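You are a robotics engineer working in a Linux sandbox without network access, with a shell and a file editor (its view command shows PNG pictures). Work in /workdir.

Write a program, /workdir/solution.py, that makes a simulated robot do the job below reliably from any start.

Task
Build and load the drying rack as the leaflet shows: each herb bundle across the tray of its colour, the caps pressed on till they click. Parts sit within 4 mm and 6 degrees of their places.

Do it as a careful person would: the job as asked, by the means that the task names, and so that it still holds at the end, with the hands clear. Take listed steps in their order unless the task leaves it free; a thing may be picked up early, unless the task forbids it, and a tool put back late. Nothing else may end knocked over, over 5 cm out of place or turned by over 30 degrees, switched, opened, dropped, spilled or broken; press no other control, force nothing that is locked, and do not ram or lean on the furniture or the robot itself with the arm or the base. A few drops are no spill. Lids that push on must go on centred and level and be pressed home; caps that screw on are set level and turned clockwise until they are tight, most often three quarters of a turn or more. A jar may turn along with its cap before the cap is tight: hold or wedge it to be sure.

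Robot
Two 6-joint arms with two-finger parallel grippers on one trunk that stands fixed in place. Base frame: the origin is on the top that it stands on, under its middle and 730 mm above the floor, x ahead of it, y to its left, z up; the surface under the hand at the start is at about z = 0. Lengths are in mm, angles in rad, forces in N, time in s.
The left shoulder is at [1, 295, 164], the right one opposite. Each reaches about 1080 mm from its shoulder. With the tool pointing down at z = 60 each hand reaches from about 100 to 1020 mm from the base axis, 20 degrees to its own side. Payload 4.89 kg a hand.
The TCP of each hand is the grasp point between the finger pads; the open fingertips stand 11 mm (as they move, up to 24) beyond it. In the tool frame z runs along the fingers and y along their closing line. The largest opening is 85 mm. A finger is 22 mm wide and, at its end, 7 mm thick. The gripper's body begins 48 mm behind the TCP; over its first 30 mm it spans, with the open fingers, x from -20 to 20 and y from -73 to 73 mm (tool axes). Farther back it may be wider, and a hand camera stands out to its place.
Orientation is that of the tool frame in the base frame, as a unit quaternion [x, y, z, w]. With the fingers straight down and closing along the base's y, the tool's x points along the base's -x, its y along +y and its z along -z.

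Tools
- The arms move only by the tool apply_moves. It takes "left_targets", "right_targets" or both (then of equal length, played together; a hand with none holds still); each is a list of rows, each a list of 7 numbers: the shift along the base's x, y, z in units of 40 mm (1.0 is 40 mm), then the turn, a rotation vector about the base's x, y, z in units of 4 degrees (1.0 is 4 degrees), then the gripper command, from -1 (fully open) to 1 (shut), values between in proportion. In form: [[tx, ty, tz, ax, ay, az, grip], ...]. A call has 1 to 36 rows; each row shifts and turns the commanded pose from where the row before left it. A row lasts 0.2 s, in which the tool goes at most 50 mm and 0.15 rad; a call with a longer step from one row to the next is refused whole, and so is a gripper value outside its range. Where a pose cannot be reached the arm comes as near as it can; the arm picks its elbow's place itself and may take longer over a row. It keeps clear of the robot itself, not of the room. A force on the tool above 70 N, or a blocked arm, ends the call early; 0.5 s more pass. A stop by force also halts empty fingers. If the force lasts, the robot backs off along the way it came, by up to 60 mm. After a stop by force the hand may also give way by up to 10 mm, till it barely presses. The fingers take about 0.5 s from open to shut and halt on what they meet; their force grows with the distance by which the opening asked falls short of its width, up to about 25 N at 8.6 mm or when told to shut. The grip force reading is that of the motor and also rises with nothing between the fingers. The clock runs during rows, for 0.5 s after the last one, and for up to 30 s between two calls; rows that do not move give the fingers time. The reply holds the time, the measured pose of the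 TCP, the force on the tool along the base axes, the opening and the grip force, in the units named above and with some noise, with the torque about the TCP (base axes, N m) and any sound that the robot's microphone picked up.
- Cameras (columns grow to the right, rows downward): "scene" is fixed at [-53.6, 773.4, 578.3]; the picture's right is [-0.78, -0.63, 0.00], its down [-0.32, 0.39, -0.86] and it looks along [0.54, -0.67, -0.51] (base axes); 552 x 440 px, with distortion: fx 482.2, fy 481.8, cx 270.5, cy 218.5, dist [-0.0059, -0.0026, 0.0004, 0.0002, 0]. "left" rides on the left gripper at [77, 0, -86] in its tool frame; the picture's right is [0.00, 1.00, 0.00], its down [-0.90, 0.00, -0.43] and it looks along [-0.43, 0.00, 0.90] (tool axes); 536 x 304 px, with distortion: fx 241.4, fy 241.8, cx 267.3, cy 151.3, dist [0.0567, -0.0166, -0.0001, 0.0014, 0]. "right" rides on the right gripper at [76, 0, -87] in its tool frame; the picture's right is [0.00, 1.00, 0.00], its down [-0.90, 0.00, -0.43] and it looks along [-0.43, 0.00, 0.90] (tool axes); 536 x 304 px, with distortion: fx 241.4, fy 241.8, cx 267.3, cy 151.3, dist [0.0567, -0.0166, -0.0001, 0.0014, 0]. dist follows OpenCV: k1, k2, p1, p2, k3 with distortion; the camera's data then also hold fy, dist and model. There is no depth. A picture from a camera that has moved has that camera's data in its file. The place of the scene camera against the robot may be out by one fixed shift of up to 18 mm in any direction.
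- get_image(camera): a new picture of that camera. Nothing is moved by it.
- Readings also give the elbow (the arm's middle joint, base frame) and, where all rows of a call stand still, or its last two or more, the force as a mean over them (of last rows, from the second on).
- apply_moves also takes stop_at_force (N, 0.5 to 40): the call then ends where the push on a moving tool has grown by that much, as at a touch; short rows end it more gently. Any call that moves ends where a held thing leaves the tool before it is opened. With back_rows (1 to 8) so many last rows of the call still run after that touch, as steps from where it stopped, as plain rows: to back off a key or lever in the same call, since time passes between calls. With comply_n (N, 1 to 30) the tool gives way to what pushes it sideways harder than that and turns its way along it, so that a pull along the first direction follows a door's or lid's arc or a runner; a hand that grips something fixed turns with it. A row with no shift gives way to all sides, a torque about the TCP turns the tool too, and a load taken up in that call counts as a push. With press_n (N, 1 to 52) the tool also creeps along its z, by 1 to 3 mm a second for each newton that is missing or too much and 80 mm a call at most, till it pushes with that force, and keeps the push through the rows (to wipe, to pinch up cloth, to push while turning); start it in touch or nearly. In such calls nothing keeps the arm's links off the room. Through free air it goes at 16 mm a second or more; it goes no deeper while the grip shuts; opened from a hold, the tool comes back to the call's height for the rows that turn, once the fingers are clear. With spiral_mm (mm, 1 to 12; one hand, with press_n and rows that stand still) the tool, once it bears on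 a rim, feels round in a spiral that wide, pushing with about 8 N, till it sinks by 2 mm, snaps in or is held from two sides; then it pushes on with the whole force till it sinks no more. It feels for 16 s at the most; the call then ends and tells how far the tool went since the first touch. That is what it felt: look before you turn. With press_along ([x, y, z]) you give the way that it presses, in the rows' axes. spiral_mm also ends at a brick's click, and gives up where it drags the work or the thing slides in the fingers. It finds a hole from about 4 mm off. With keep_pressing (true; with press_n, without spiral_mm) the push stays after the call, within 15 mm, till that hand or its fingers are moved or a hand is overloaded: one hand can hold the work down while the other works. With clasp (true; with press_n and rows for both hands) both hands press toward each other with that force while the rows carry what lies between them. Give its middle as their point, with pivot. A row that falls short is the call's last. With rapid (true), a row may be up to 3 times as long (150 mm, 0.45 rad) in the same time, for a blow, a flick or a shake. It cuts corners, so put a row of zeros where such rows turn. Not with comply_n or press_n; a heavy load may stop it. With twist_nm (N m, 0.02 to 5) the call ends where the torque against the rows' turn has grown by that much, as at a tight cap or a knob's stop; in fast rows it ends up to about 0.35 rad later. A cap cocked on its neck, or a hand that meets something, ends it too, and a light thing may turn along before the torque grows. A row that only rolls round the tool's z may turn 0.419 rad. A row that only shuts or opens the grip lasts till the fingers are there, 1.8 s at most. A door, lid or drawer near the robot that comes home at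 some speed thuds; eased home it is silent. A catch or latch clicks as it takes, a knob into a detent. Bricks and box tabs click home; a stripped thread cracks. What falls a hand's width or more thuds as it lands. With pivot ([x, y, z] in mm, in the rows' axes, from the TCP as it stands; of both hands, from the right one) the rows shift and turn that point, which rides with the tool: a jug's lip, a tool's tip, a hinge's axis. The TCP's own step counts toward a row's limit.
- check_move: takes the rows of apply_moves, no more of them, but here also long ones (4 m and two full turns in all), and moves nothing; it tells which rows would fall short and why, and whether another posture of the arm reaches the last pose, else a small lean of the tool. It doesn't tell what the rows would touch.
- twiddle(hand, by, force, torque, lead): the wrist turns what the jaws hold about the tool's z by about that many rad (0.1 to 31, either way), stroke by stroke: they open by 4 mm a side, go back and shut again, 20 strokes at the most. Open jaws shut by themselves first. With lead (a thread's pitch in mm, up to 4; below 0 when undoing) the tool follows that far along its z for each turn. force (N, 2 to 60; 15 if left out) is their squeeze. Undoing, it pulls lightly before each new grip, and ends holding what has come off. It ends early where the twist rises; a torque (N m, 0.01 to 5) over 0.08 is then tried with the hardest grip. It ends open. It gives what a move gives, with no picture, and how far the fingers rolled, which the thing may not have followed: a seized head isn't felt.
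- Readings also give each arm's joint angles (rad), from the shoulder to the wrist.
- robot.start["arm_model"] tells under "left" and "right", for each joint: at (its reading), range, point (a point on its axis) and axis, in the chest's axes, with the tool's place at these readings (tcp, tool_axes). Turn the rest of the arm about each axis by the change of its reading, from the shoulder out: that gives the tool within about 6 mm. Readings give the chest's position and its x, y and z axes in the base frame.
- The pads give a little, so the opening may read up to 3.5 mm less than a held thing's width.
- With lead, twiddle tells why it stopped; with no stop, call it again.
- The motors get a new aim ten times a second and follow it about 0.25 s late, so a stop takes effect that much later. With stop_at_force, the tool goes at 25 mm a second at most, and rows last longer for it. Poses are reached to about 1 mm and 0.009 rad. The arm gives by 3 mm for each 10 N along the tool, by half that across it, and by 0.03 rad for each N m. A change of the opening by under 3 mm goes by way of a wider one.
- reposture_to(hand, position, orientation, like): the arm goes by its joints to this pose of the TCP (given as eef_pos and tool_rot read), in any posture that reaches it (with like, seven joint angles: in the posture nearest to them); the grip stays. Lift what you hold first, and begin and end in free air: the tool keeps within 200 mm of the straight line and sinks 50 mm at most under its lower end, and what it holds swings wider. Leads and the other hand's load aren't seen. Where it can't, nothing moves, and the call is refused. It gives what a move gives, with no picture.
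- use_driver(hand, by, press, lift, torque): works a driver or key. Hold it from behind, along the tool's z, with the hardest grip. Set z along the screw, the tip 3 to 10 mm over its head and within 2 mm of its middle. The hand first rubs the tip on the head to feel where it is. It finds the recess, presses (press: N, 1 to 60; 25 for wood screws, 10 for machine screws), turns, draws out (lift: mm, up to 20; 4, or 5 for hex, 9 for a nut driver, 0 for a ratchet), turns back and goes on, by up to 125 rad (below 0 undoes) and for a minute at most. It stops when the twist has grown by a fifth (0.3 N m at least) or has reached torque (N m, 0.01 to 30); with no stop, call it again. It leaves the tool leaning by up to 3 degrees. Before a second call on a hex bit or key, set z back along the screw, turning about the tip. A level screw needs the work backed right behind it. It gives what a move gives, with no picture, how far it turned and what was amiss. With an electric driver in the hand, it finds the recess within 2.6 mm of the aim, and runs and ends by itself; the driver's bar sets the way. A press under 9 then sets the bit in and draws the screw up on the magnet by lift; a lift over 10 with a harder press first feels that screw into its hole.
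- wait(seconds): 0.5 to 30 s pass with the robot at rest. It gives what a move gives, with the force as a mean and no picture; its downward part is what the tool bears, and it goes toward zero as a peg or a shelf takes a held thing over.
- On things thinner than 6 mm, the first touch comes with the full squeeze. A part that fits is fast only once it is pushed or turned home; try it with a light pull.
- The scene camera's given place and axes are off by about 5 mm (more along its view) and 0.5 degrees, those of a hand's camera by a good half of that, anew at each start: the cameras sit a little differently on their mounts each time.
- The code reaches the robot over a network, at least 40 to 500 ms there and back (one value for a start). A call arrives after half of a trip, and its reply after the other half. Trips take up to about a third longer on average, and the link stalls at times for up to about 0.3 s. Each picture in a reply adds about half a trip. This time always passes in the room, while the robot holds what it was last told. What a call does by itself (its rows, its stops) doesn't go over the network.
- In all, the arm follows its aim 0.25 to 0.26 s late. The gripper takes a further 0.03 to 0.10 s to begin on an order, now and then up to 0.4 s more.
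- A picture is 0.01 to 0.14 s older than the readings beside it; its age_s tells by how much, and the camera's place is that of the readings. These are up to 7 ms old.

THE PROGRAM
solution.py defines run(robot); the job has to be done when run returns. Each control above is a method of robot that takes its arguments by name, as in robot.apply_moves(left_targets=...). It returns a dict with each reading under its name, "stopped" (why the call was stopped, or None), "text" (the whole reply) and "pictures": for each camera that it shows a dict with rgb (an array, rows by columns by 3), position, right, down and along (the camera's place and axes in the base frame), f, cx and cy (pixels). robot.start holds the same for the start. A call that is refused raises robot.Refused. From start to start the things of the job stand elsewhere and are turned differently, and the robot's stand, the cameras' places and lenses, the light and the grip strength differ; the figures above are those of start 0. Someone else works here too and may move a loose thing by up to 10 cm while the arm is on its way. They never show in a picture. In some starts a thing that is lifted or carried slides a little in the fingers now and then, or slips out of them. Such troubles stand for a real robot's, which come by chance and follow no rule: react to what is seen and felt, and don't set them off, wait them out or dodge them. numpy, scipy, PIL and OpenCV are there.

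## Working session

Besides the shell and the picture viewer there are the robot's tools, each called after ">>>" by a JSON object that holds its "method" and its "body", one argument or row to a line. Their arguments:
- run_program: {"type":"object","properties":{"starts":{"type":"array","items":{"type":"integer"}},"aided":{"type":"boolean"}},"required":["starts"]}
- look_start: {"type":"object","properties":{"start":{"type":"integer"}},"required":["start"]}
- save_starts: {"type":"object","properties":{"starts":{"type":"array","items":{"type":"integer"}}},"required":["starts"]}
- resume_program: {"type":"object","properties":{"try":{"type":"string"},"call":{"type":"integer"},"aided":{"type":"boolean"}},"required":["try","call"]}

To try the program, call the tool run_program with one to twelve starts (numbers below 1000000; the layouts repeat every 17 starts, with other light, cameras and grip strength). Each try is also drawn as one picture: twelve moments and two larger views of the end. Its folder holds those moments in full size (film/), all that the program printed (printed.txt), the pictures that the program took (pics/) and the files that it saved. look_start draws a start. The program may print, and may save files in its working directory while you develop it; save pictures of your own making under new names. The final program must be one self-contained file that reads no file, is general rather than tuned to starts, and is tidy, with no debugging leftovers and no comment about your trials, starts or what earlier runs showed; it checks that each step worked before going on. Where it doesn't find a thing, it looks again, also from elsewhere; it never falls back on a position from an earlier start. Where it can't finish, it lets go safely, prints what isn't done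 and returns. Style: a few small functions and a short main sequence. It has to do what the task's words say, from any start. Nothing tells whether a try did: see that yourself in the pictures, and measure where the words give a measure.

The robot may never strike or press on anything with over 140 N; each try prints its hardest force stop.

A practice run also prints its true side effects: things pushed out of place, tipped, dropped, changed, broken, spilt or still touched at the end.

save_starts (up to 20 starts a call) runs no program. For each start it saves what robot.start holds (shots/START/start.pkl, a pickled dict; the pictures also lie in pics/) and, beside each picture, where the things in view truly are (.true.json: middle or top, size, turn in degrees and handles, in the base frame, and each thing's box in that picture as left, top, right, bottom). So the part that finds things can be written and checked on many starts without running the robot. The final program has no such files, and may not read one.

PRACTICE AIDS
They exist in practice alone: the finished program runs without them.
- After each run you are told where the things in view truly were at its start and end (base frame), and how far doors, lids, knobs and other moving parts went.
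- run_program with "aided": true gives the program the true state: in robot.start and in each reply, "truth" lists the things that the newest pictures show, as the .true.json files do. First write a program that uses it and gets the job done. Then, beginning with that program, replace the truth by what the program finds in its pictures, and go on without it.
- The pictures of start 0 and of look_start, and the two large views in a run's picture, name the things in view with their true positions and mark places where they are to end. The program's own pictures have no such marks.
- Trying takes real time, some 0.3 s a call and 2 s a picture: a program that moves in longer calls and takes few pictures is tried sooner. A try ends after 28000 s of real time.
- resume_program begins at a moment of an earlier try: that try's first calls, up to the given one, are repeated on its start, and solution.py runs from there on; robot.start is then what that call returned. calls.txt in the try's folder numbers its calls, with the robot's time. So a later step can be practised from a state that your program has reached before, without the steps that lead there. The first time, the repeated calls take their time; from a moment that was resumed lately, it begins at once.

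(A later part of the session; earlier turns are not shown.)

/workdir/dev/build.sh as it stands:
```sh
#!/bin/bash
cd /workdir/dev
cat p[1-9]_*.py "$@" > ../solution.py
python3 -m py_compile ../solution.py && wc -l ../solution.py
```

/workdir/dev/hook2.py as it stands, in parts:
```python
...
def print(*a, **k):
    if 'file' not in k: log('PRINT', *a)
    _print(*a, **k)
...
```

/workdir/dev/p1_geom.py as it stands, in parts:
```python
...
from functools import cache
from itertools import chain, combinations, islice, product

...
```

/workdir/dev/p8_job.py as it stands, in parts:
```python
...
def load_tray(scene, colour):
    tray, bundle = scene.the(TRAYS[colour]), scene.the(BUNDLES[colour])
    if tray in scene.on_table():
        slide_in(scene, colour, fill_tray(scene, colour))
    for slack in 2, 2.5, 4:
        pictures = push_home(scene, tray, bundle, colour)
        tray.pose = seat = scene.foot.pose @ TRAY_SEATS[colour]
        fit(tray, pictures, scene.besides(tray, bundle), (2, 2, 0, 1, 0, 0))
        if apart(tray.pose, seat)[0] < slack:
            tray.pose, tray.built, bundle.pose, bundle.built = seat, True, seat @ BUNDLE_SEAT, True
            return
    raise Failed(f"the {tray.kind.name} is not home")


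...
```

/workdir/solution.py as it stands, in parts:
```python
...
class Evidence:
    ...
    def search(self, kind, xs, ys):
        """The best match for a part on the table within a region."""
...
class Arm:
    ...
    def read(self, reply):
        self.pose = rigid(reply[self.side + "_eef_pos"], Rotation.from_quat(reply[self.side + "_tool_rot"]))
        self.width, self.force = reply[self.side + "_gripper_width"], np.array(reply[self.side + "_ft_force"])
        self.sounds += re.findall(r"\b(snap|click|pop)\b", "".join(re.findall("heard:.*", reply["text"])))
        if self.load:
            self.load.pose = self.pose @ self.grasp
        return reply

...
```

```bash
cd /workdir/dev; cat ends.py | head -40; cat ../runs/030_start112/printed.txt | cut -c1-300 | head; cd ../runs; for r in 112 123 125 126 127; do echo == $r; grep -B3 -A12 PRINT 030_start$r/log.txt | cut -c1-170 | head -60; done
```

```text
"""offsets of the parts from their places, from the last truth seen in the dumps of each run"""
import sys,glob,pickle,numpy as np,os
from scipy.spatial.transform import Rotation as R
for run in sys.argv[1:]:
    fs=sorted(glob.glob(run+'/d*.pkl')); last={}
    if not fs: continue
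    for f in fs[-14:]:
        T=pickle.load(open(f,'rb'))['truth'] or []
        foot=[u for u in T if u['name']=='rack foot']
        if not foot: continue
        c=np.array(foot[0]['centre']); Rm=R.from_euler('z',foot[0]['yaw'],degrees=True).as_matrix()
        for u in T:
            if 'tray' in u['name'] or 'bundle' in u['name']:
                o=(np.array(u['centre'])-c)@Rm
                if u['centre'][2]>40 and np.hypot(*o[:2])<40: last[u['name']]=(o[0],o[1]+(17 if 'tray' in u['name'] else 6),(u['yaw']-foot[0]['yaw']+90)%180-90)
    print(os.path.basename(run),' '.join(f"{n[:3]}({v[0]:.1f},{v[1]:.1f},{v[2]:.0f})" for n,v in last.items()))
Trying again: the ladder side slipped out of the fingers
The rack is built and loaded.
== 112
[57 111s] STATE 57_mount_ladderside
[62 130s]   find ladder side 1 OK  0.58 [436.3 173.4   6.   90. ]  d001_find
[71 143s]   grasp ladder side left [  0.    0.  206.5 -90.    0.  180. ] w 9.9
[73 145s] PRINT Trying again: the ladder side slipped out of the fingers
[74 146s]    reply: stopped in row 1 (left hand): the held thing left the tool; the commanded pose is now the measured one
[74 146s]   touch0 8 True [  0.5   0.3 -29.8] [-0.6 -0.3 -0.5] 0.1
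[162 277s]   FALLEN ladder side True [437.  171.7  26.4 -89.7 -13.9  -0.4]  agree 0.55 []
[162 277s]   rack 0.73 [-0.1  0.1 -0. ]  d006_rack
[165 287s]   find ladder side 1 OK  0.53 [436.7 171.2  26.4 -89.6]  d007_find
[170 295s]   grasp ladder side left [ 15.5 -37.  107.2 180.  -70.  180. ] w 16.2
[179 307s]   rack 0.35 [-1.  -0.7  0.3]  
[179 307s]   load 0.55 [-2.2 -0.2 -1.8  0.  -0.3  0.1]  w 16.2 d008_load
[184 315s]   touch 3 True [-71.2   0.7   3.3   0.   -0.2   0. ] [-1.1  0.4  0.9] 16.2
[185 316s]   touch 6 True [-71.1   0.8   3.3   0.1  -0.3   0.1] [-0.2 -0.1  0.5] 16.2
[192 328s]   touch0 6 True [ 0.5 -0.5  7.4] [0.6 0.4 0.3] 0.3
[193 330s]   touch0 10 True [ 0.1 -0.3  7.3] [ 0.1 -0.8  1.4] 0.3
--
[783 1357s]   load 0.79 [ 0.6 -0.5 -0.3  0.1  0.2 -0.1]  w 8.1 d060_load
[785 1361s]   touch 3 True [ -0.3  34.3 212.5  -0.1  -0.2   0.3] [-1.   0.   1.5] 8.1
[786 1362s]   touch 6 True [ -0.2  34.3 212.5  -0.1  -0.2   0.3] [0.6 0.3 1.8] 8.1
[788 1365s] PRINT The rack is built and loaded.
[790 1370s] real time 1712.5217852592468
== 123
[267 514s]   find green tray 1 OK [0.87, 1.0] 0.21 [ 147.8 -207.4    0.    41.2]  d017_find
[274 526s]   grasp green tray right [ 61.    6.   29.5 -90.    0.  180. ] w 6.1
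[275 529s]    reply: stopped in row 8 (right hand): the held thing left the tool; the commanded pose is now the measured one
[275 529s] PRINT Trying again: the green tray slipped out of the fingers
[353 678s]   FALLEN green tray True [ 152.3 -205.9    0.    39.9    0.     0. ]  agree 0.19 []
[353 678s]   rack 0.53 [-0.7 -0.  -0.2]  d022_rack
[357 709s]   find green tray 1 OK [0.6, 0.68] 0.22 [ 152.6 -205.2    0.    39.4]  d023_find
[365 722s]   grasp green tray right [ 61.   -2.8  31.9  90.  -22.  180. ] w 6.2
[370 735s]   touch 3 True [448.3  31.2   0.4 -73.6  -0.1  -0. ] [0.6 0.4 1.1] 6.2
[376 746s]   find mint bundle 1 OK [0.95, 1.0] 0.22 [ 535.6 -257.8    0.     4.2]  d024_find
[381 756s]   grasp mint bundle right [  0.    0.   26.5 180.    0.  180. ] w 32.0
[386 763s]   find green tray 1 OK [0.62, 0.71] 0.17 [ 454.9 -417.9    0.  -160.1]  d025_find
[389 769s]   touch 3 True [459.9  35.7   3.8 106.5  -0.1  -0. ] [-0.9 -0.3  0.6] 32.0
[394 776s]   touch 9 False [456.2  47.1   6.2 106.5  -0.1  -0. ] [ 0.  -0.4 -0.9] 32.0
[399 782s]   touch 3 False [459.2  39.2   4.7 106.5   0.1  -0.1] [-0.3 -0.6  1. ] 32.0
[405 790s]   find green tray 1 OK [0.84, 0.95] 0.27 [ 460.5 -416.6    0.  -160. ]  d026_find
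--
[807 1526s]   touch0 6 True [ 0.8 -0.3  9.3] [ 0.4 -0.6  1.3] 0.0
[808 1528s]   touch0 10 True [ 1.1 -1.   9.3] [-0.8 -0.3  0.6] 0.0
[809 1530s]   pressed sign []
[809 1530s] PRINT The rack is built and loaded.
[811 1535s] real time 1824.0346755981445
== 125
[179 334s]   pressed top rail []
[179 334s] STATE 179_mount_toprail
[183 342s]   find top rail 1 OK [0.91, 1.0] 0.53 [591.6 357.2   0.  -77.2]  d009_find
[190 353s] PRINT Trying again: the fingers did not get the top rail
[220 400s]   rack 0.57 [ 0.7 -0.5  0.1]  d010_rack
[220 400s]   find top rail 8 NO [-0.02, 1.0] 0.24 [591.6 357.2   0.  -77.2]  
[220 400s]   find top rail 8 OK [0.94, 1.0] 0.52 [513.  385.8   0.  103.6]  
[223 411s]   find top rail 1 OK [0.96, 1.0] 0.52 [513.1 386.9   0.  103.8]  d011_find
[228 419s]   grasp top rail left [  0.   0.  26.  -0.   0. 180.] w 20.1
[235 431s]   rack 0.49 [-0.6  0.4 -0.2]  
[235 431s]   load 0.58 [-0.1  0.2 -1.7 -0.   0.4  0. ]  w 20.1 d012_load
[237 435s]   touch 3 True [  0.7 -34.  210.8 179.9   0.3   0.1] [-0.9  0.1  0.1] 20.1
[238 437s]   touch 6 True [  0.3 -34.1 210.8 179.9   0.1  -0. ] [-0.4 -1.   1.2] 20.1
[245 452s]   touch0 6 True [0.9 0.2 7.2] [-0.3  0.5  1. ] 0.0
[246 453s]   touch0 10 True [0.9 0.1 7.2] [ 0.6 -0.7  0.1] 0.0
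[247 455s]   pressed top rail []
--
[733 1266s]   touch0 6 True [ 0.4 -0.4  9.3] [ 0.5 -0.1  2. ] 0.0
[734 1267s]   touch0 10 True [ 0.6 -0.5  9.3] [ 0.7 -0.3  1.4] 0.0
[735 1269s]   pressed sign []
[735 1269s] PRINT The rack is built and loaded.
[737 1275s] real time 1609.289546251297
== 126
[289 501s]   find green tray 1 OK [0.73, 0.93] 0.34 [ 230.6 -258.7    0.   158.4]  d022_find
[297 511s]   grasp green tray right [  -0.   -57.3   27.5  -90.    18.  -180. ] w 15.8
[298 514s]    reply: stopped in row 9 (right hand): the held thing left the tool; the commanded pose is now the measured one
[298 514s] PRINT Trying again: the green tray slipped out of the fingers
[387 641s]   FALLEN green tray True [ 229.  -258.4   -0.3  158.1   -0.3   -0.3]  agree 0.24 []
[387 641s]   rack 0.29 [ 0.4 -0.7 -0.5]  d027_rack
[387 641s]   find mint bundle 8 OK [0.96, 1.0] 0.21 [ 227.9 -270.9    4.   -22.6]  
[390 650s]   find mint bundle 1 OK [0.95, 1.0] 0.21 [ 227.7 -270.9    4.   -22.7]  d028_find
[401 663s]   grasp mint bundle right [  6.1   0.   28.5 180.  -15.  180. ] w 32.1
[405 667s]   find green tray 1 OK [0.71, 0.64] 0.32 [ 230.8 -259.    -0.3  158.1]  d029_find
[409 674s]   touch 3 True [ 323.4 -153.2    3.8   74.5    0.5    0.4] [-0.4  0.2  0.2] 32.1
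[414 679s]   touch 9 False [ 326.7 -139.6    5.3   75.     0.5    0.3] [ 0.7 -0.2 -0.1] 32.1
[416 681s]   touch 3 False [ 324.5 -147.     3.6   74.4    0.4    0.4] [-0.4 -0.9 -0.5] 32.1
[422 687s]   find green tray 1 OK [0.84, 0.96] 0.4 [ 234.4 -260.4    0.   158.2]  d030_find
[422 687s]   find mint bundle 1 OK [0.95, 1.0] 0.4 [ 231.9 -271.4    4.   -21.6]  d031_find
[425 692s]   rack 0.59 [-0.2  0.9  0.4]  d032_rack
--
[555 912s] STATE 555_load_tray_red
[561 930s]   find red tray 1 OK [0.78, 0.93] 0.25 [ 225.2 -467.4   -0.    77.5]  d045_find
[564 936s]   touch0 5 True [ 2.3 -0.7  4. ] [ 0.2 -0.2  0.9] 22.0
[565 937s] PRINT Trying again: the fingers did not get the red tray
[595 989s]   rack 0.26 [ 0.6 -0.3 -0.3]  d046_rack
[595 989s]   find red tray 8 NO [0.02, 1.0] 0.0 [ 225.2 -467.4   -0.    77.5]  
[595 989s]   find red tray 8 OK [0.71, 1.0] 0.23 [ 275.7 -499.    -0.    80.9]  
[600 1008s]   find red tray 1 OK [0.75, 0.76] 0.22 [ 276.2 -498.5   -0.    81.2]  d047_find
[606 1016s]   grasp red tray right [  63.9   -5.7   33.2   90.   -30.  -173. ] w 6.3
[614 1031s]   touch 3 True [  63.6 -202.3    0.6   69.     0.1    0.1] [0.3 0.1 0.5] 5.9
[620 1041s]   find rose bundle 1 OK [0.63, 1.0] 0.22 [ 404.2 -171.5    0.   -11.7]  d048_find
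[628 1052s]   grasp rose bundle right [  0.    0.   26.5 180.    0.  180. ] w 31.9
[633 1059s]   find red tray 1 OK [0.55, 0.74] 0.21 [208.3  -9.8   0.  -24.4]  d049_find
[637 1066s]   touch 3 True [  57.4 -201.6    3.6   71.9    0.     0.1] [ 0.4 -0.4  0.8] 31.9
[639 1068s]   touch 9 False [  60.9 -188.8    7.2   72.    -0.2   -0.3] [-1.2  0.   0.4] 31.9
[644 1073s]   touch 3 True [  57.8 -196.3    3.9   72.    -0.2   -0.2] [-0.3  0.8  0.9] 31.9
--
[804 1323s]   load 0.8 [ 0.6  0.1 -0.5 -0.1 -0.1 -0. ]  w 8.2 d066_load
[806 1327s]   touch 3 True [  1.3  35.  212.3  -0.   -0.1   0.1] [-0.4 -0.1  0.2] 8.2
[807 1328s]   touch 6 True [  1.4  34.8 212.3  -0.   -0.1   0.1] [ 0.8 -0.3  0.7] 8.2
[809 1331s] PRINT The rack is built and loaded.
[811 1336s] real time 1649.5697185993195
== 127
[147 255s]   find top rail 1 OK [0.94, 1.0] 0.64 [492.5 425.    0.  -65.9]  d007_find
[152 262s]   grasp top rail left [  0.   0.  26.  -0.   0. 180.] w 19.8
[156 268s]    reply: heard: thud | stopped in row 16 (left hand): the held thing left the tool; the commanded pose is now the measured one
[156 268s] PRINT Trying again: the top rail slipped out of the fingers
[244 379s]   FALLEN top rail True [475.7 375.5   0.   94.7   0.    0. ]  agree 0.76 []
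[244 379s]   rack 0.66 [ 0.8 -0.7 -0.1]  d012_rack
[247 392s]   find top rail 1 OK [0.94, 1.0] 0.72 [475.6 375.5   0.   94.8]  d013_find
[253 400s]   grasp top rail left [  6.1   0.   28.  180.  -15.  180. ] w 19.9
[261 415s]   rack 0.61 [-0.7  0.3  0.2]  
[261 415s]   load 0.73 [ 0.5  0.1 -1.3 -0.  -1.   0. ]  w 19.9 d014_load
[263 419s]   touch 3 True [ -1.  -34.  212.6 179.8   0.   -0. ] [ 0.2  0.2 -0.7] 19.9
[264 420s]   touch 6 True [ -0.7 -34.2 212.3 179.8   0.   -0. ] [-1.3  0.   0.2] 19.9
[266 423s] STATE 266_clear_round_rack
[266 423s] STATE 266_mount_cap
[271 441s]   find cap 1 OK [0.67, 0.5] 0.8 [ 658.4 -286.7    0.   121.3]  d015_find
[277 449s]   grasp cap right [  0.    0.   27.5  60.    0.  180. ] w 17.7
--
[574 954s]   grasp red tray right [  0.   55.   29.5  -0.    0.  180. ] w 5.8
[581 966s]   touch 3 True [-221.2  -64.     0.2   17.2   -0.1   -0. ] [-0.1 -0.2  1.4] 5.8
[588 982s]   find rose bundle 1 NO [-0.02, 0.0] 0.16 [ 451.1  -70.2    0.  -148.4]  d042_find
[588 982s] PRINT Trying again: the rose bundle is not where it was
[615 1018s]   rack 0.22 [ 0.9 -0.2 -0.1]  d043_rack
[615 1018s]   find rose bundle 8 OK [0.63, 1.0] 0.19 [ 456.3  -68.4    0.  -145.9]  
[620 1036s]   find rose bundle 1 NO [-0.02, 0.0] 0.19 [ 456.3  -68.4    0.  -145.9]  d044_find
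[620 1036s] PRINT Trying again: the rose bundle is not where it was
[647 1070s]   rack 0.25 [-0.1  0.1 -0. ]  d045_rack
[647 1070s]   find rose bundle 8 OK [0.61, 1.0] 0.19 [ 456.4  -68.5    0.  -145.5]  
[652 1088s]   find rose bundle 1 OK [0.58, 1.0] 0.19 [ 449.2  -72.7    0.  -147.8]  d046_find
[660 1099s]   grasp rose bundle right [ 38.1  -0.   28.5  -0.   15.  180. ] w 32.3
[665 1108s]   touch 3 True [ -28.6 -216.3   -0.2 -139.4    0.1   -0.1] [-0.7  0.   0.2] 32.3
[671 1118s]   find rose bundle 1 OK [0.55, 1.0] 0.19 [ 374.6 -168.     0.  -137.7]  d047_find
[676 1126s]   grasp rose bundle right [  0.    0.   26.5 180.    0.  180. ] w 31.9
[682 1141s]   find red tray 1 OK [0.53, 0.79] 0.32 [172.8 -23.6   0.   18.3]  d048_find
[684 1146s]   touch 3 True [-225.5  -52.9    3.2 -163.    -0.1   -0.1] [-0.5  0.5  1.5] 31.9
[686 1148s]   touch 9 False [-238.4  -57.7    5.9 -163.    -0.1   -0.1] [ 0.  -0.6 -0.6] 31.9
[691 1153s]   touch 3 False [-231.1  -54.1    3.5 -163.3   -0.2   -0.1] [-0.4 -0.1 -0.2] 31.9
[697 1158s]   find red tray 1 OK [0.76, 0.98] 0.32 [167.4 -26.    0.   18.3]  d049_find
--
[850 1407s]   load 0.83 [-0.1  0.1  0.2 -0.1  0.2 -0. ]  w 7.9 d065_load
[853 1411s]   touch 3 True [  0.7  34.1 212.8   0.1  -0.3  -0. ] [-0.1  0.4 -0.5] 7.9
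[854 1412s]   touch 6 True [  1.   34.1 212.8   0.1  -0.3  -0. ] [-1.1 -0.4  0.8] 7.9
[856 1415s] PRINT The rack is built and loaded.
[858 1419s] real time 1821.3725590705872
```

```bash
cd /workdir/dev; cat > check_end.py <<'E'
"""stdin: lines 'start: name x y z yaw; ...' (foot first); prints each part's offset from its place in the foot's frame"""
import sys,numpy as np
for line in sys.stdin:
    if ':' not in line: continue
    name,rest=line.split(':'); parts=[p.split() for p in rest.split(';')]
    f=np.array(parts[0][1:],float); a=np.radians(f[3]); R=np.array([[np.cos(a),-np.sin(a)],[np.sin(a),np.cos(a)]]); out=[]; worst=0; wy=0
    for k,*v in parts[1:]:
        v=np.array(v,float); o=np.r_[(v[:2]-f[:2])@R,v[2]]
        P={'L':[(x,0,121) for x in(-71,71)],'R':[(0,y,219) for y in(-34,34)],'C':[(x,y,234) for x in(-71,71) for y in(-34,34)],'S':[(0,34,246)],
           'T':[(0,-17,z) for z in(58,100,142,184)],'B':[(0,-6,z) for z in(59,101,143,185)]}[k]
        d=min((o-p for p in np.array(P)),key=np.linalg.norm); per=360 if k in 'TS' else 180
        yaw=0 if k=='C' else (v[3]-f[3]+per/2)%per-per/2
        worst=max(worst,np.linalg.norm(d)); wy=max(wy,abs(yaw))
        if np.linalg.norm(d)>2.2: out.append(f"{k}{v[2]:.0f}{d.round(1).tolist()}")
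    print(name,'worst %.1f mm %.0f deg'%(worst,wy),*out)
E
python3 check_end.py <<'E'
112: F 336 8 16 -23; L 401 -19 121 -23; R 323 -22 219 157; L 271 36 121 -23; R 350 40 219 157; T 328 -8 58 -22; B 333 1 59 -23; T 329 -8 100 -23; T 329 -8 142 -23; T 329 -6 184 -22; B 334 4 185 -22; S 350 40 246 -23; C 388 -50 234 0; C 257 4 234 0; C 284 67 234 0; C 415 12 234 0
113: F 373 -65 16 172; L 303 -55 121 -8; R 369 -99 219 172; L 443 -75 121 -8; R 378 -31 219 -8; T 376 -47 58 172; B 373 -58 59 -8; T 376 -47 100 172; B 374 -59 101 172; T 376 -47 142 171; T 374 -49 184 172; B 374 -62 185 172; S 369 -99 246 172; C 308 -21 234 0; C 438 -109 234 0; C 448 -41 234 0
114: F 409 25 16 -97; L 401 -46 121 -96; R 443 21 219 -96; L 417 95 121 -97; R 375 29 219 -96; T 392 27 58 -96; B 404 26 59 84; T 391 27 100 -96; B 402 25 101 -95; T 392 27 142 -96; B 405 26 143 -97; T 392 28 184 -96; B 404 27 185 -97; S 442 20 246 -96; C 435 -49 234 0; C 383 99 234 0
115: F 418 -71 16 -178; L 347 -74 121 -178; R 419 -106 219 -178; L 489 -68 121 -178; R 416 -38 219 -178; T 418 -53 58 -178; T 417 -53 100 -178; B 418 -65 101 -178; T 418 -52 142 -178; B 418 -64 143 2; T 418 -53 184 -178; B 420 -64 185 -177; S 419 -106 246 -178; C 349 -108 234 0; C 488 -34 234 0; C 490 -102 234 0
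120: F 377 -102 16 -75; L 396 -170 121 -75; R 345 -110 219 105; L 359 -33 121 -75; R 411 -92 219 105; T 360 -106 58 -75; T 360 -105 100 -75; T 359 -105 142 -75; T 362 -104 184 -75; B 373 -101 185 -76; S 410 -92 246 -75; C 326 -42 234 0; C 428 -161 234 0; C 363 -179 234 0; C 392 -24 234 0
123: F 403 29 16 -86; L 407 -41 121 -86; R 368 27 219 94; L 399 100 121 -86; R 436 31 219 -86; T 385 28 58 -86; T 385 28 100 -86; T 386 27 142 -86; T 387 29 184 -86; B 397 30 185 94; S 436 30 246 -86; C 432 102 234 0; C 441 -39 234 0; C 373 -43 234 0; C 365 98 234 0
124: F 436 -99 16 -96; L 430 -170 121 -96; R 402 -96 219 84; L 444 -29 121 -96; R 470 -102 219 84; T 419 -96 58 -96; T 420 -97 100 -96; T 420 -97 142 -96; T 419 -97 184 -96; B 430 -99 185 84; S 470 -103 246 -96; C 410 -25 234 0; C 463 -173 234 0; C 396 -166 234 0; C 477 -32 234 0
125: F 423 -85 16 -32; L 483 -123 121 -32; R 442 -57 219 -32; L 363 -47 121 -32; R 405 -115 219 148; T 414 -100 58 -32; B 420 -92 59 -30; T 415 -101 100 -32; B 420 -93 101 148; T 415 -100 142 -32; B 422 -89 143 -32; T 413 -101 184 -32; B 419 -90 185 148; S 442 -57 246 -32; C 501 -94 234 0; C 465 -152 234 0
126: F 420 35 16 -96; L 412 -35 121 -96; R 454 31 219 -96; L 428 106 121 -96; R 386 38 219 -96; T 402 37 58 -96; T 404 37 100 -96; T 403 37 142 -96; T 403 37 184 -96; B 413 36 185 83; S 454 31 246 -96; C 394 109 234 0; C 446 -39 234 0; C 379 -32 234 0; C 461 102 234 0
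127: F 393 47 16 1; L 464 49 121 -178; R 393 81 219 -179; L 322 46 121 -179; R 393 13 219 -179; T 393 30 58 2; T 394 31 100 1; T 395 30 142 2; T 394 30 184 1; B 393 41 185 1; S 393 81 246 2; C 321 80 234 0; C 323 12 234 0; C 463 83 234 0; C 465 15 234 0
143: F 418 35 16 -96; L 411 -35 121 -96; R 451 32 219 -96; L 426 106 121 -96; R 384 39 219 -96; T 401 38 58 -96; T 402 38 100 -96; T 403 38 142 -96; T 403 37 184 -96; B 416 36 185 -96; S 452 32 246 -96; C 445 -38 234 0; C 392 110 234 0; C 377 -31 234 0; C 460 102 234 0
E
cd ../runs; for r in 030_*; do echo $r clicks $(grep -c "heard: \(snap\|click\)" $r/log.txt) bundlesfinds $(grep -c "grasp .* bundle" $r/log.txt); done; grep -h -A22 "grasp lavender" 030_start143/log.txt | cut -c1-150 | tail -32
```

```text
112 worst 1.7 mm 1 deg
113 worst 2.9 mm 1 deg B185[-0.6, 2.9, 0.0]
114 worst 2.0 mm 2 deg
115 worst 2.4 mm 1 deg B185[-2.2, -0.9, 0.0]
120 worst 3.1 mm 1 deg T184[-2.0, 2.0, 0.0] B185[-2.0, 2.4, 0.0]
123 worst 1.7 mm 0 deg
124 worst 1.5 mm 0 deg
125 worst 2.9 mm 2 deg B101[1.7, -2.4, 0.0] B143[1.3, 2.1, 0.0]
126 worst 1.1 mm 1 deg
127 worst 1.7 mm 1 deg
143 worst 4.0 mm 0 deg T142[-1.4, 1.8, 0.0] B185[-0.8, 3.9, 0.0]
030_start112 clicks 4 bundlesfinds 4
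030_start113 clicks 4 bundlesfinds 5
030_start114 clicks 4 bundlesfinds 6
030_start115 clicks 4 bundlesfinds 6
030_start116 clicks 0 bundlesfinds 0
030_start120 clicks 4 bundlesfinds 5
030_start123 clicks 4 bundlesfinds 4
030_start124 clicks 4 bundlesfinds 4
030_start125 clicks 4 bundlesfinds 4
030_start126 clicks 4 bundlesfinds 6
030_start127 clicks 4 bundlesfinds 5
030_start143 clicks 4 bundlesfinds 5
[510 919s]   grasp lavender bundle right [  0.    0.   26.5 180.    0.  180. ] w 32.1
[517 934s]   touch 3 True [  24.  -212.     0.   130.3    0.1    0. ] [1.2 0.3 0.3] 32.1
[524 950s]   find lavender bundle 1 OK [0.64, 1.0] 0.41 [204.   36.    0.   34.3]  d044_find
[531 960s]   grasp lavender bundle left [  0.    0.   26.5 180.    0.  180. ] w 32.2
[536 965s]   find purple tray 1 OK [0.6, 0.79] 0.28 [200.9 198.    0.  -14.5]  d045_find
[539 971s]   touch 3 True [-147.9 -231.9    3.2   81.8    0.2   -0.1] [-0.1 -0.2 -0.1] 32.2
[541 973s]   touch 9 False [-146.1 -218.8    5.7   82.3   -0.2    0.3] [ 0.  -0.3  1.1] 32.2
[543 976s]   touch 3 True [-148.1 -226.6    3.5   81.8   -0.1    0.2] [ 0.2  0.2 -0.6] 32.2
[549 982s]   find purple tray 1 OK [0.85, 0.94] 0.38 [205.3 196.8   0.  -14.5]  d046_find
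[549 982s]   find lavender bundle 1 OK [0.66, 1.0] 0.38 [208.1 208.7   4.  -14.5]  d047_find
[552 986s]   rack 0.76 [-0.2 -0.2  0. ]  d048_rack
[555 992s]   find purple tray 1 OK [0.85, 0.93] 0.42 [205.2 196.8   0.  -14.4]  d049_find
[563 1003s]   grasp purple tray left [  -0.   -54.9   27.1  -90.    12.  -180. ] w 15.8
[567 1014s]   load 0.65 [-0.4  0.1  0.5  0.1  0.1  0.8]  w 15.8 d050_load
[570 1021s]   touch 2 False [ -1.2 -30.5 182.    0.1   0.2  -0.1] [ 0.  -1.  -0.4] 15.8
[571 1023s]   touch 3 True [  0.1 -29.8 171.7  -0.    0.2   0.2] [-0.6  0.5  0.9] 15.8
[584 1039s]   grasp purple tray left [  -0.   -61.3   27.9  -90.    26.  -180. ] w 15.5
[585 1041s]   touch 5 False [  0.3 -12.3 174.1  -0.1   0.3  -0.1] [-1.9  0.5  0.9] 15.5
[593 1049s]   rack 0.77 [0.2 0.2 0. ]  d051_rack
[593 1049s] STATE 593_mount_sign
[596 1054s]   find sign 1 OK  0.9 [437.4 303.2  21.   -0.3]  d052_find
[602 1062s]   grasp sign left [  0.    0.   67.5 180.    0.  180. ] w 7.8
[608 1072s]   rack 0.72 [-0.2  0.3  0.3]  
[608 1072s]   load 0.95 [ 0.4 -0.  -0.4 -0.   0.4 -0. ]  w 7.8 d053_load
[610 1076s]   touch 3 True [  0.2  34.2 212.1   0.    0.1   0.1] [0.3 0.1 1.1] 7.8
[611 1077s]   touch 6 True [  0.3  34.2 212.    0.    0.1   0.1] [ 0.  -0.3  1. ] 7.8
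```

```bash
cd /workdir/dev; cat > /tmp/e030.txt <<'E'
112: F 336 8 16 -23; T 328 -8 58 -22; B 333 1 59 -23; T 329 -8 100 -23; T 329 -8 142 -23; T 329 -6 184 -22; B 334 4 185 -22
113: F 373 -65 16 172; T 376 -47 58 172; B 373 -58 59 -8; T 376 -47 100 172; B 374 -59 101 172; T 376 -47 142 171; T 374 -49 184 172; B 374 -62 185 172
114: F 409 25 16 -97; T 392 27 58 -96; B 404 26 59 84; T 391 27 100 -96; B 402 25 101 -95; T 392 27 142 -96; B 405 26 143 -97; T 392 28 184 -96; B 404 27 185 -97
115: F 418 -71 16 -178; T 418 -53 58 -178; T 417 -53 100 -178; B 418 -65 101 -178; T 418 -52 142 -178; B 418 -64 143 2; T 418 -53 184 -178; B 420 -64 185 -177
120: F 377 -102 16 -75; T 360 -106 58 -75; T 360 -105 100 -75; T 359 -105 142 -75; T 362 -104 184 -75; B 373 -101 185 -76
123: F 403 29 16 -86; T 385 28 58 -86; T 385 28 100 -86; T 386 27 142 -86; T 387 29 184 -86; B 397 30 185 94
124: F 436 -99 16 -96; T 419 -96 58 -96; T 420 -97 100 -96; T 420 -97 142 -96; T 419 -97 184 -96; B 430 -99 185 84
125: F 423 -85 16 -32; T 414 -100 58 -32; B 420 -92 59 -30; T 415 -101 100 -32; B 420 -93 101 148; T 415 -100 142 -32; B 422 -89 143 -32; T 413 -101 184 -32; B 419 -90 185 148
126: F 420 35 16 -96; T 402 37 58 -96; T 404 37 100 -96; T 403 37 142 -96; T 403 37 184 -96; B 413 36 185 83
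127: F 393 47 16 1; T 393 30 58 2; T 394 31 100 1; T 395 30 142 2; T 394 30 184 1; B 393 41 185 1
143: F 418 35 16 -96; T 401 38 58 -96; T 402 38 100 -96; T 403 38 142 -96; T 403 37 184 -96; B 416 36 185 -96
E
cat > check_bias.py <<'E'
import sys,numpy as np,collections
D=collections.defaultdict(list)
for line in sys.stdin:
    name,rest=line.split(':'); parts=[p.split() for p in rest.split(';')]
    f=np.array(parts[0][1:],float); a=np.radians(f[3]); R=np.array([[np.cos(a),-np.sin(a)],[np.sin(a),np.cos(a)]]); T={}
    for k,*v in parts[1:]:
        v=np.array(v,float); o=(v[:2]-f[:2])@R
        if k=='T': T[v[2]]=o; D['tray%d'%v[2]].append(o-(0,-17))
        if k=='B': D['bundle%d in tray'%v[2]].append(o-T[v[2]-1]-(0,11))
for k,v in sorted(D.items()): v=np.array(v); print(k,len(v),'mean',v.mean(0).round(1),'sd',v.std(0).round(1),'y',v[:,1].round(1).tolist())
E
python3 check_bias.py < /tmp/e030.txt; cd ../runs; for r in 030_start143 030_start120 030_start113 030_start126; do grep -h -A3 "grasp .* tray.*-90. *\(26\|32\|38\)" $r/log.txt | cut -c1-130|grep -v STATE; echo; done | head -70
```

```text
bundle101 in tray 4 mean [0.1 0.2] sd [0.5 1.1] y [1.2, 0.2, 1.0, -1.6]
bundle143 in tray 3 mean [-0.   1.7] sd [0.4 0.5] y [2.0, 1.0, 2.0]
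bundle185 in tray 11 mean [-0.4  0.5] sd [0.8 1. ] y [0.2, 1.9, 1.0, 0.1, 0.4, -1.0, 0.1, 1.5, -1.0, 0.0, 2.0]
bundle59 in tray 4 mean [ 0.7 -0.1] sd [0.7 0.8] y [-0.8, 0.3, 1.0, -1.0]
tray100 11 mean [-0.1 -0.2] sd [0.8 0.9] y [-0.5, -1.2, -1.1, -1.0, -0.2, -1.0, 0.9, -0.8, 0.9, 1.0, 0.8]
tray142 11 mean [-0.1 -0.2] sd [1. 1.] y [-0.5, -1.2, -0.1, -2.0, -1.2, -0.1, 0.9, 0.0, -0.1, -0.0, 1.8]
tray184 11 mean [-0.4  0.4] sd [0.8 1.2] y [1.4, 1.0, -0.2, -1.0, 2.0, 1.0, -0.1, -1.9, -0.1, -0.0, 1.9]
tray58 11 mean [-0.5 -0.6] sd [0.5 0.4] y [-0.9, -1.2, -0.1, -1.0, -0.5, -1.0, -0.2, -0.5, -1.1, 0.0, -0.2]
[302 552s]   grasp green tray right [  -0.   -61.3   27.9  -90.    26.  -180. ] w 15.9
[303 553s]   touch 5 False [ -0.1 -13.1  47.6  -0.    0.1  -0.2] [-2.4  0.9  0.3] 15.9
[310 560s]   rack 0.75 [ 0.3  1.4 -0.1]  d024_rack
--
[392 709s]   grasp yellow tray left [  -0.   -61.3   27.9  -90.    26.  -180. ] w 15.6
[393 711s]   touch 5 False [ -0.4 -12.9  89.3  -0.1   0.2   0.2] [-3.1 -0.2 -0.1] 15.6
[400 718s]   rack 0.69 [ 0.3  1.7 -0. ]  d033_rack
--
[492 888s]   grasp red tray left [  -0.   -61.3   27.9  -90.    26.  -180. ] w 16.0
[493 890s]   touch 5 True [ -0.1 -13.3 131.6  -0.   -0.1   0. ] [-1.4 -0.4  0.7] 16.0
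[500 898s]   rack 0.77 [ 0.1  0.  -0.1]  d042_rack
--
[584 1039s]   grasp purple tray left [  -0.   -61.3   27.9  -90.    26.  -180. ] w 15.5
[585 1041s]   touch 5 False [  0.3 -12.3 174.1  -0.1   0.3  -0.1] [-1.9  0.5  0.9] 15.5
[593 1049s]   rack 0.77 [0.2 0.2 0. ]  d051_rack

[427 685s]   grasp green tray right [  -0.   -61.3   27.9  -90.    26.  -180. ] w 16.1
[428 687s]   touch 5 False [ -1.  -11.5  47.5   0.1   0.1  -0.2] [-3.  -0.5 -0.2] 16.1
[437 696s]   rack 0.54 [-0.2  2.4 -0.2]  d029_rack
--
[523 834s]   grasp yellow tray right [  -0.   -61.3   27.9  -90.    26.  -180. ] w 16.0
[524 835s]   touch 5 False [  0.1 -14.   90.5   0.1   0.1   0.1] [-2.1 -0.5  0.5] 15.6
[532 843s]   rack 0.48 [-0.1 -0.3  0.2]  d038_rack
--
[619 975s]   grasp red tray right [  -0.   -61.3   27.9  -90.    26.  -180. ] w 15.9
[620 977s]   touch 5 True [ -0.2 -14.5 130.8  -0.    0.    0.1] [-0.4  0.3  0. ] 15.7
[627 983s]   rack 0.6 [-0.3  0.8  0.1]  d047_rack
--
[715 1118s]   grasp purple tray right [  -0.   -61.3   27.9  -90.    26.  -180. ] w 15.6
[716 1119s]   touch 5 True [ -1.3 -15.1 173.2   0.1  -0.1  -0. ] [-2.5 -0.6  2.2] 15.6
[725 1128s]   rack 0.62 [ 0.   0.  -0.2]  d056_rack

[387 702s]   grasp green tray left [  -0.   -61.3   27.9  -90.    26.  -180. ] w 15.8
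[388 704s]   touch 5 False [ -1.1 -12.6  47.2  -0.    0.1  -0.2] [0.  3.5 0.4] 15.8
[395 711s]   rack 0.72 [ 0.5  2.9 -0. ]  d025_rack
--
[492 874s]   grasp yellow tray left [  -0.   -61.3   27.9  -90.    26.  -180. ] w 15.9
[493 876s]   touch 5 False [  0.4 -13.6  91.2   0.   -0.   -0.2] [0.5 3.4 0.5] 15.9
[500 884s]   rack 0.68 [0.1 0.4 0.1]  d034_rack
--
[587 1040s]   grasp red tray right [  -0.   -61.3   27.9  -90.    26.  -180. ] w 16.1
[588 1042s]   touch 5 False [ -0.9 -12.8 130.9   0.2   0.1  -0.2] [-0.1  3.3  1.3] 16.1
[596 1051s]   rack 0.81 [-0.1  0.  -0. ]  d043_rack
--
[680 1199s]   grasp purple tray left [  -0.   -61.3   27.9  -90.    26.  -180. ] w 16.0
[681 1201s]   touch 5 False [  0.1 -11.2 175.    0.   -0.1   0.1] [ 0.2  2.  -0.5] 16.0
[691 1212s]   rack 0.72 [0.  0.1 0.1]  d052_rack
[700 1224s]   grasp purple tray left [  -0.   -61.3   27.9  -90.    26.  -180. ] w 16.0
[701 1225s]   touch 5 False [ -0.  -11.8 173.1  -0.1   0.2  -0. ] [ 1.2  1.6 -0.3] 16.0
[708 1232s]   rack 0.71 [ 0.   0.2 -0. ]  d053_rack
[720 1249s]   grasp purple tray left [  -0.   -61.3   27.9  -90.    26.  -180. ] w 16.0
[721 1250s]   touch 5 False [ -0.1 -12.7 173.8  -0.   -0.2  -0.2] [-0.7  1.9  1.5] 16.0
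[731 1260s]   rack 0.72 [-0.  -0.2  0. ]  d054_rack

[454 747s]   grasp green tray right [  -0.   -61.3   27.9  -90.    26.  -180. ] w 15.5
[455 748s]   touch 5 False [ -0.5 -12.3  46.4  -0.1  -0.5  -0.2] [-2.8 -0.3  0.6] 15.5
[462 755s]   rack 0.61 [0.1 3.6 0.1]  d035_rack
--
[545 902s]   grasp yellow tray left [  -0.   -61.3   27.9  -90.    26.  -180. ] w 15.9
[546 903s]   touch 5 False [  0.8 -12.4  89.9  -0.1   0.1  -0.4] [-3.3  0.3  0.2] 15.6
[555 912s]   rack 0.66 [0.3 0.9 0.2]  d044_rack
--
[683 1141s]   grasp red tray left [  -0.   -61.3   27.9  -90.    26.  -180. ] w 15.8
[684 1143s]   touch 5 False [ -0.3 -12.4 130.8  -0.2   0.1  -0.4] [-1.4  0.   0.1] 15.8
[693 1151s]   rack 0.75 [-0.2  0.2 -0.1]  d055_rack
--
[780 1292s]   grasp purple tray left [  -0.   -61.3   27.9  -90.    26.  -180. ] w 16.0
[781 1293s]   touch 5 False [  1.1 -13.6 173.2  -0.4  -0.2  -0.1] [-1.3  0.5  0.7] 15.6
[789 1301s]   rack 0.76 [-0.1 -0.2 -0. ]  d064_rack
```

```bash
cd /workdir/dev; python3 - <<'E'
s=open('p8_job.py').read(); a="for slack in 2, 2.5, 4:"; assert s.count(a)==1; open('p8_job.py','w').write(s.replace(a,"for slack in 1.6, 2.2, 4:"))
E
./build.sh; cd ..; python3 -m pyflakes solution.py 2>&1 | head; python3 - <<'E'
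import ast,re,collections
s=open('/workdir/solution.py').read(); t=ast.parse(s)
names=collections.Counter(re.findall(r'[A-Za-z_]\w*',s))
defs=[n.name for n in ast.walk(t) if isinstance(n,(ast.FunctionDef,ast.ClassDef))]+[x.id for n in t.body if isinstance(n,ast.Assign) for tg in n.targets for x in ast.walk(tg) if isinstance(x,ast.Name)]+[a.asname or a.name for n in t.body if isinstance(n,(ast.Import,ast.ImportFrom)) for a in n.names]
print('unused',[d for d in defs if names[d]<2])
print('longest line',max(map(len,s.split('\n'))), 'longest funcs',sorted(((n.end_lineno-n.lineno+1,n.name) for n in ast.walk(t) if isinstance(n,ast.FunctionDef)),reverse=True)[:6])
for m in re.finditer(r'(\n*)# -----.*',s): print(len(m[1]),m[0].strip()[60:])
print([l for l in s.split('\n') if re.search(r'open\(|pickle|truth|print\(|imwrite|sleep',l)])
E
grep -n "#" solution.py | grep -v -- "-----"
```

```text
1740 ../solution.py
python3.13: No module named pyflakes
unused ['run', '__post_init__', 'chain']
longest line 129 longest funcs [(30, 'options'), (30, 'calibrate'), (27, 'fit'), (27, 'find_fallen'), (22, 'surface_points'), (22, 'lay_into')]
3 ------ geometry
3 ------ the parts
3 ------ seeing
3 ------ the robot's body
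3 ------ moving
3 ------ the scene
1 ------ planning
3 ------ handling
3 ------ the foot
3 ------ ladders, rails, caps and the sign
3 ------ bundles and trays
3 ------ the job
['            print(f"Trying again: {trouble}")', '        print("The rack is built and loaded.")', '        print(f"Not finished, because {trouble}. Not in place: {\', \'.join(missing)}.")']
136:# Mean and spread of brightness, redness and blueness against the table top (see Picture.relative_tones).
277:    # A hand on a wall may only lean outwards, which raises the tray's far side and does not press it on the table.
351:# Where the parts stand in the holder, and where they belong on the foot.
386:        # Black is glossy and takes on the hue of the light: all that is dark and near grey counts.
714:# The arm is covered by balls of these radii, spread evenly over each stretch between two of its stations.
967:    # Getting about and taking pictures
1019:    # Finding things
```

```bash
cd /workdir/dev; sed -i 's/from itertools import chain, combinations/from itertools import combinations/' p1_geom.py; printf '\n\n' >> p6_scene.py; ./build.sh; tail -5 ../solution.py; grep -c "hook" ../solution.py; python3 - <<'E'
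import ast,builtins,re
s=open('/workdir/solution.py').read()
for m in re.finditer(r'(\n*)# -----.*',s): assert len(m[1])==3,m[0]
import symtable
def walk(t):
    yield t
    for c in t.get_children(): yield from walk(c)
top=symtable.symtable(s,'s','exec'); known={x.get_name() for x in top.get_symbols() if x.is_assigned() or x.is_imported()}|set(dir(builtins))
print('undefined',{x.get_name() for t in walk(top) for x in t.get_symbols() if x.is_global() and x.is_referenced() and x.get_name() not in known})
exec(s,{'__name__':'__main__'}) if False else None
E
cd /workdir; python3 -c "import solution; print('import ok')"; rm -rf __pycache__; mkdir -p dev/bak5; cp dev/p[1-8]_*.py solution.py dev/bak5/
```

```text
1742 ../solution.py
        print(f"Not finished, because {trouble}. Not in place: {', '.join(missing)}.")
    with suppress(Failed, robot.Refused):
        free_hands(scene)
        for arm in scene.arms:
            scene.park(arm)
0
undefined set()
import ok
```

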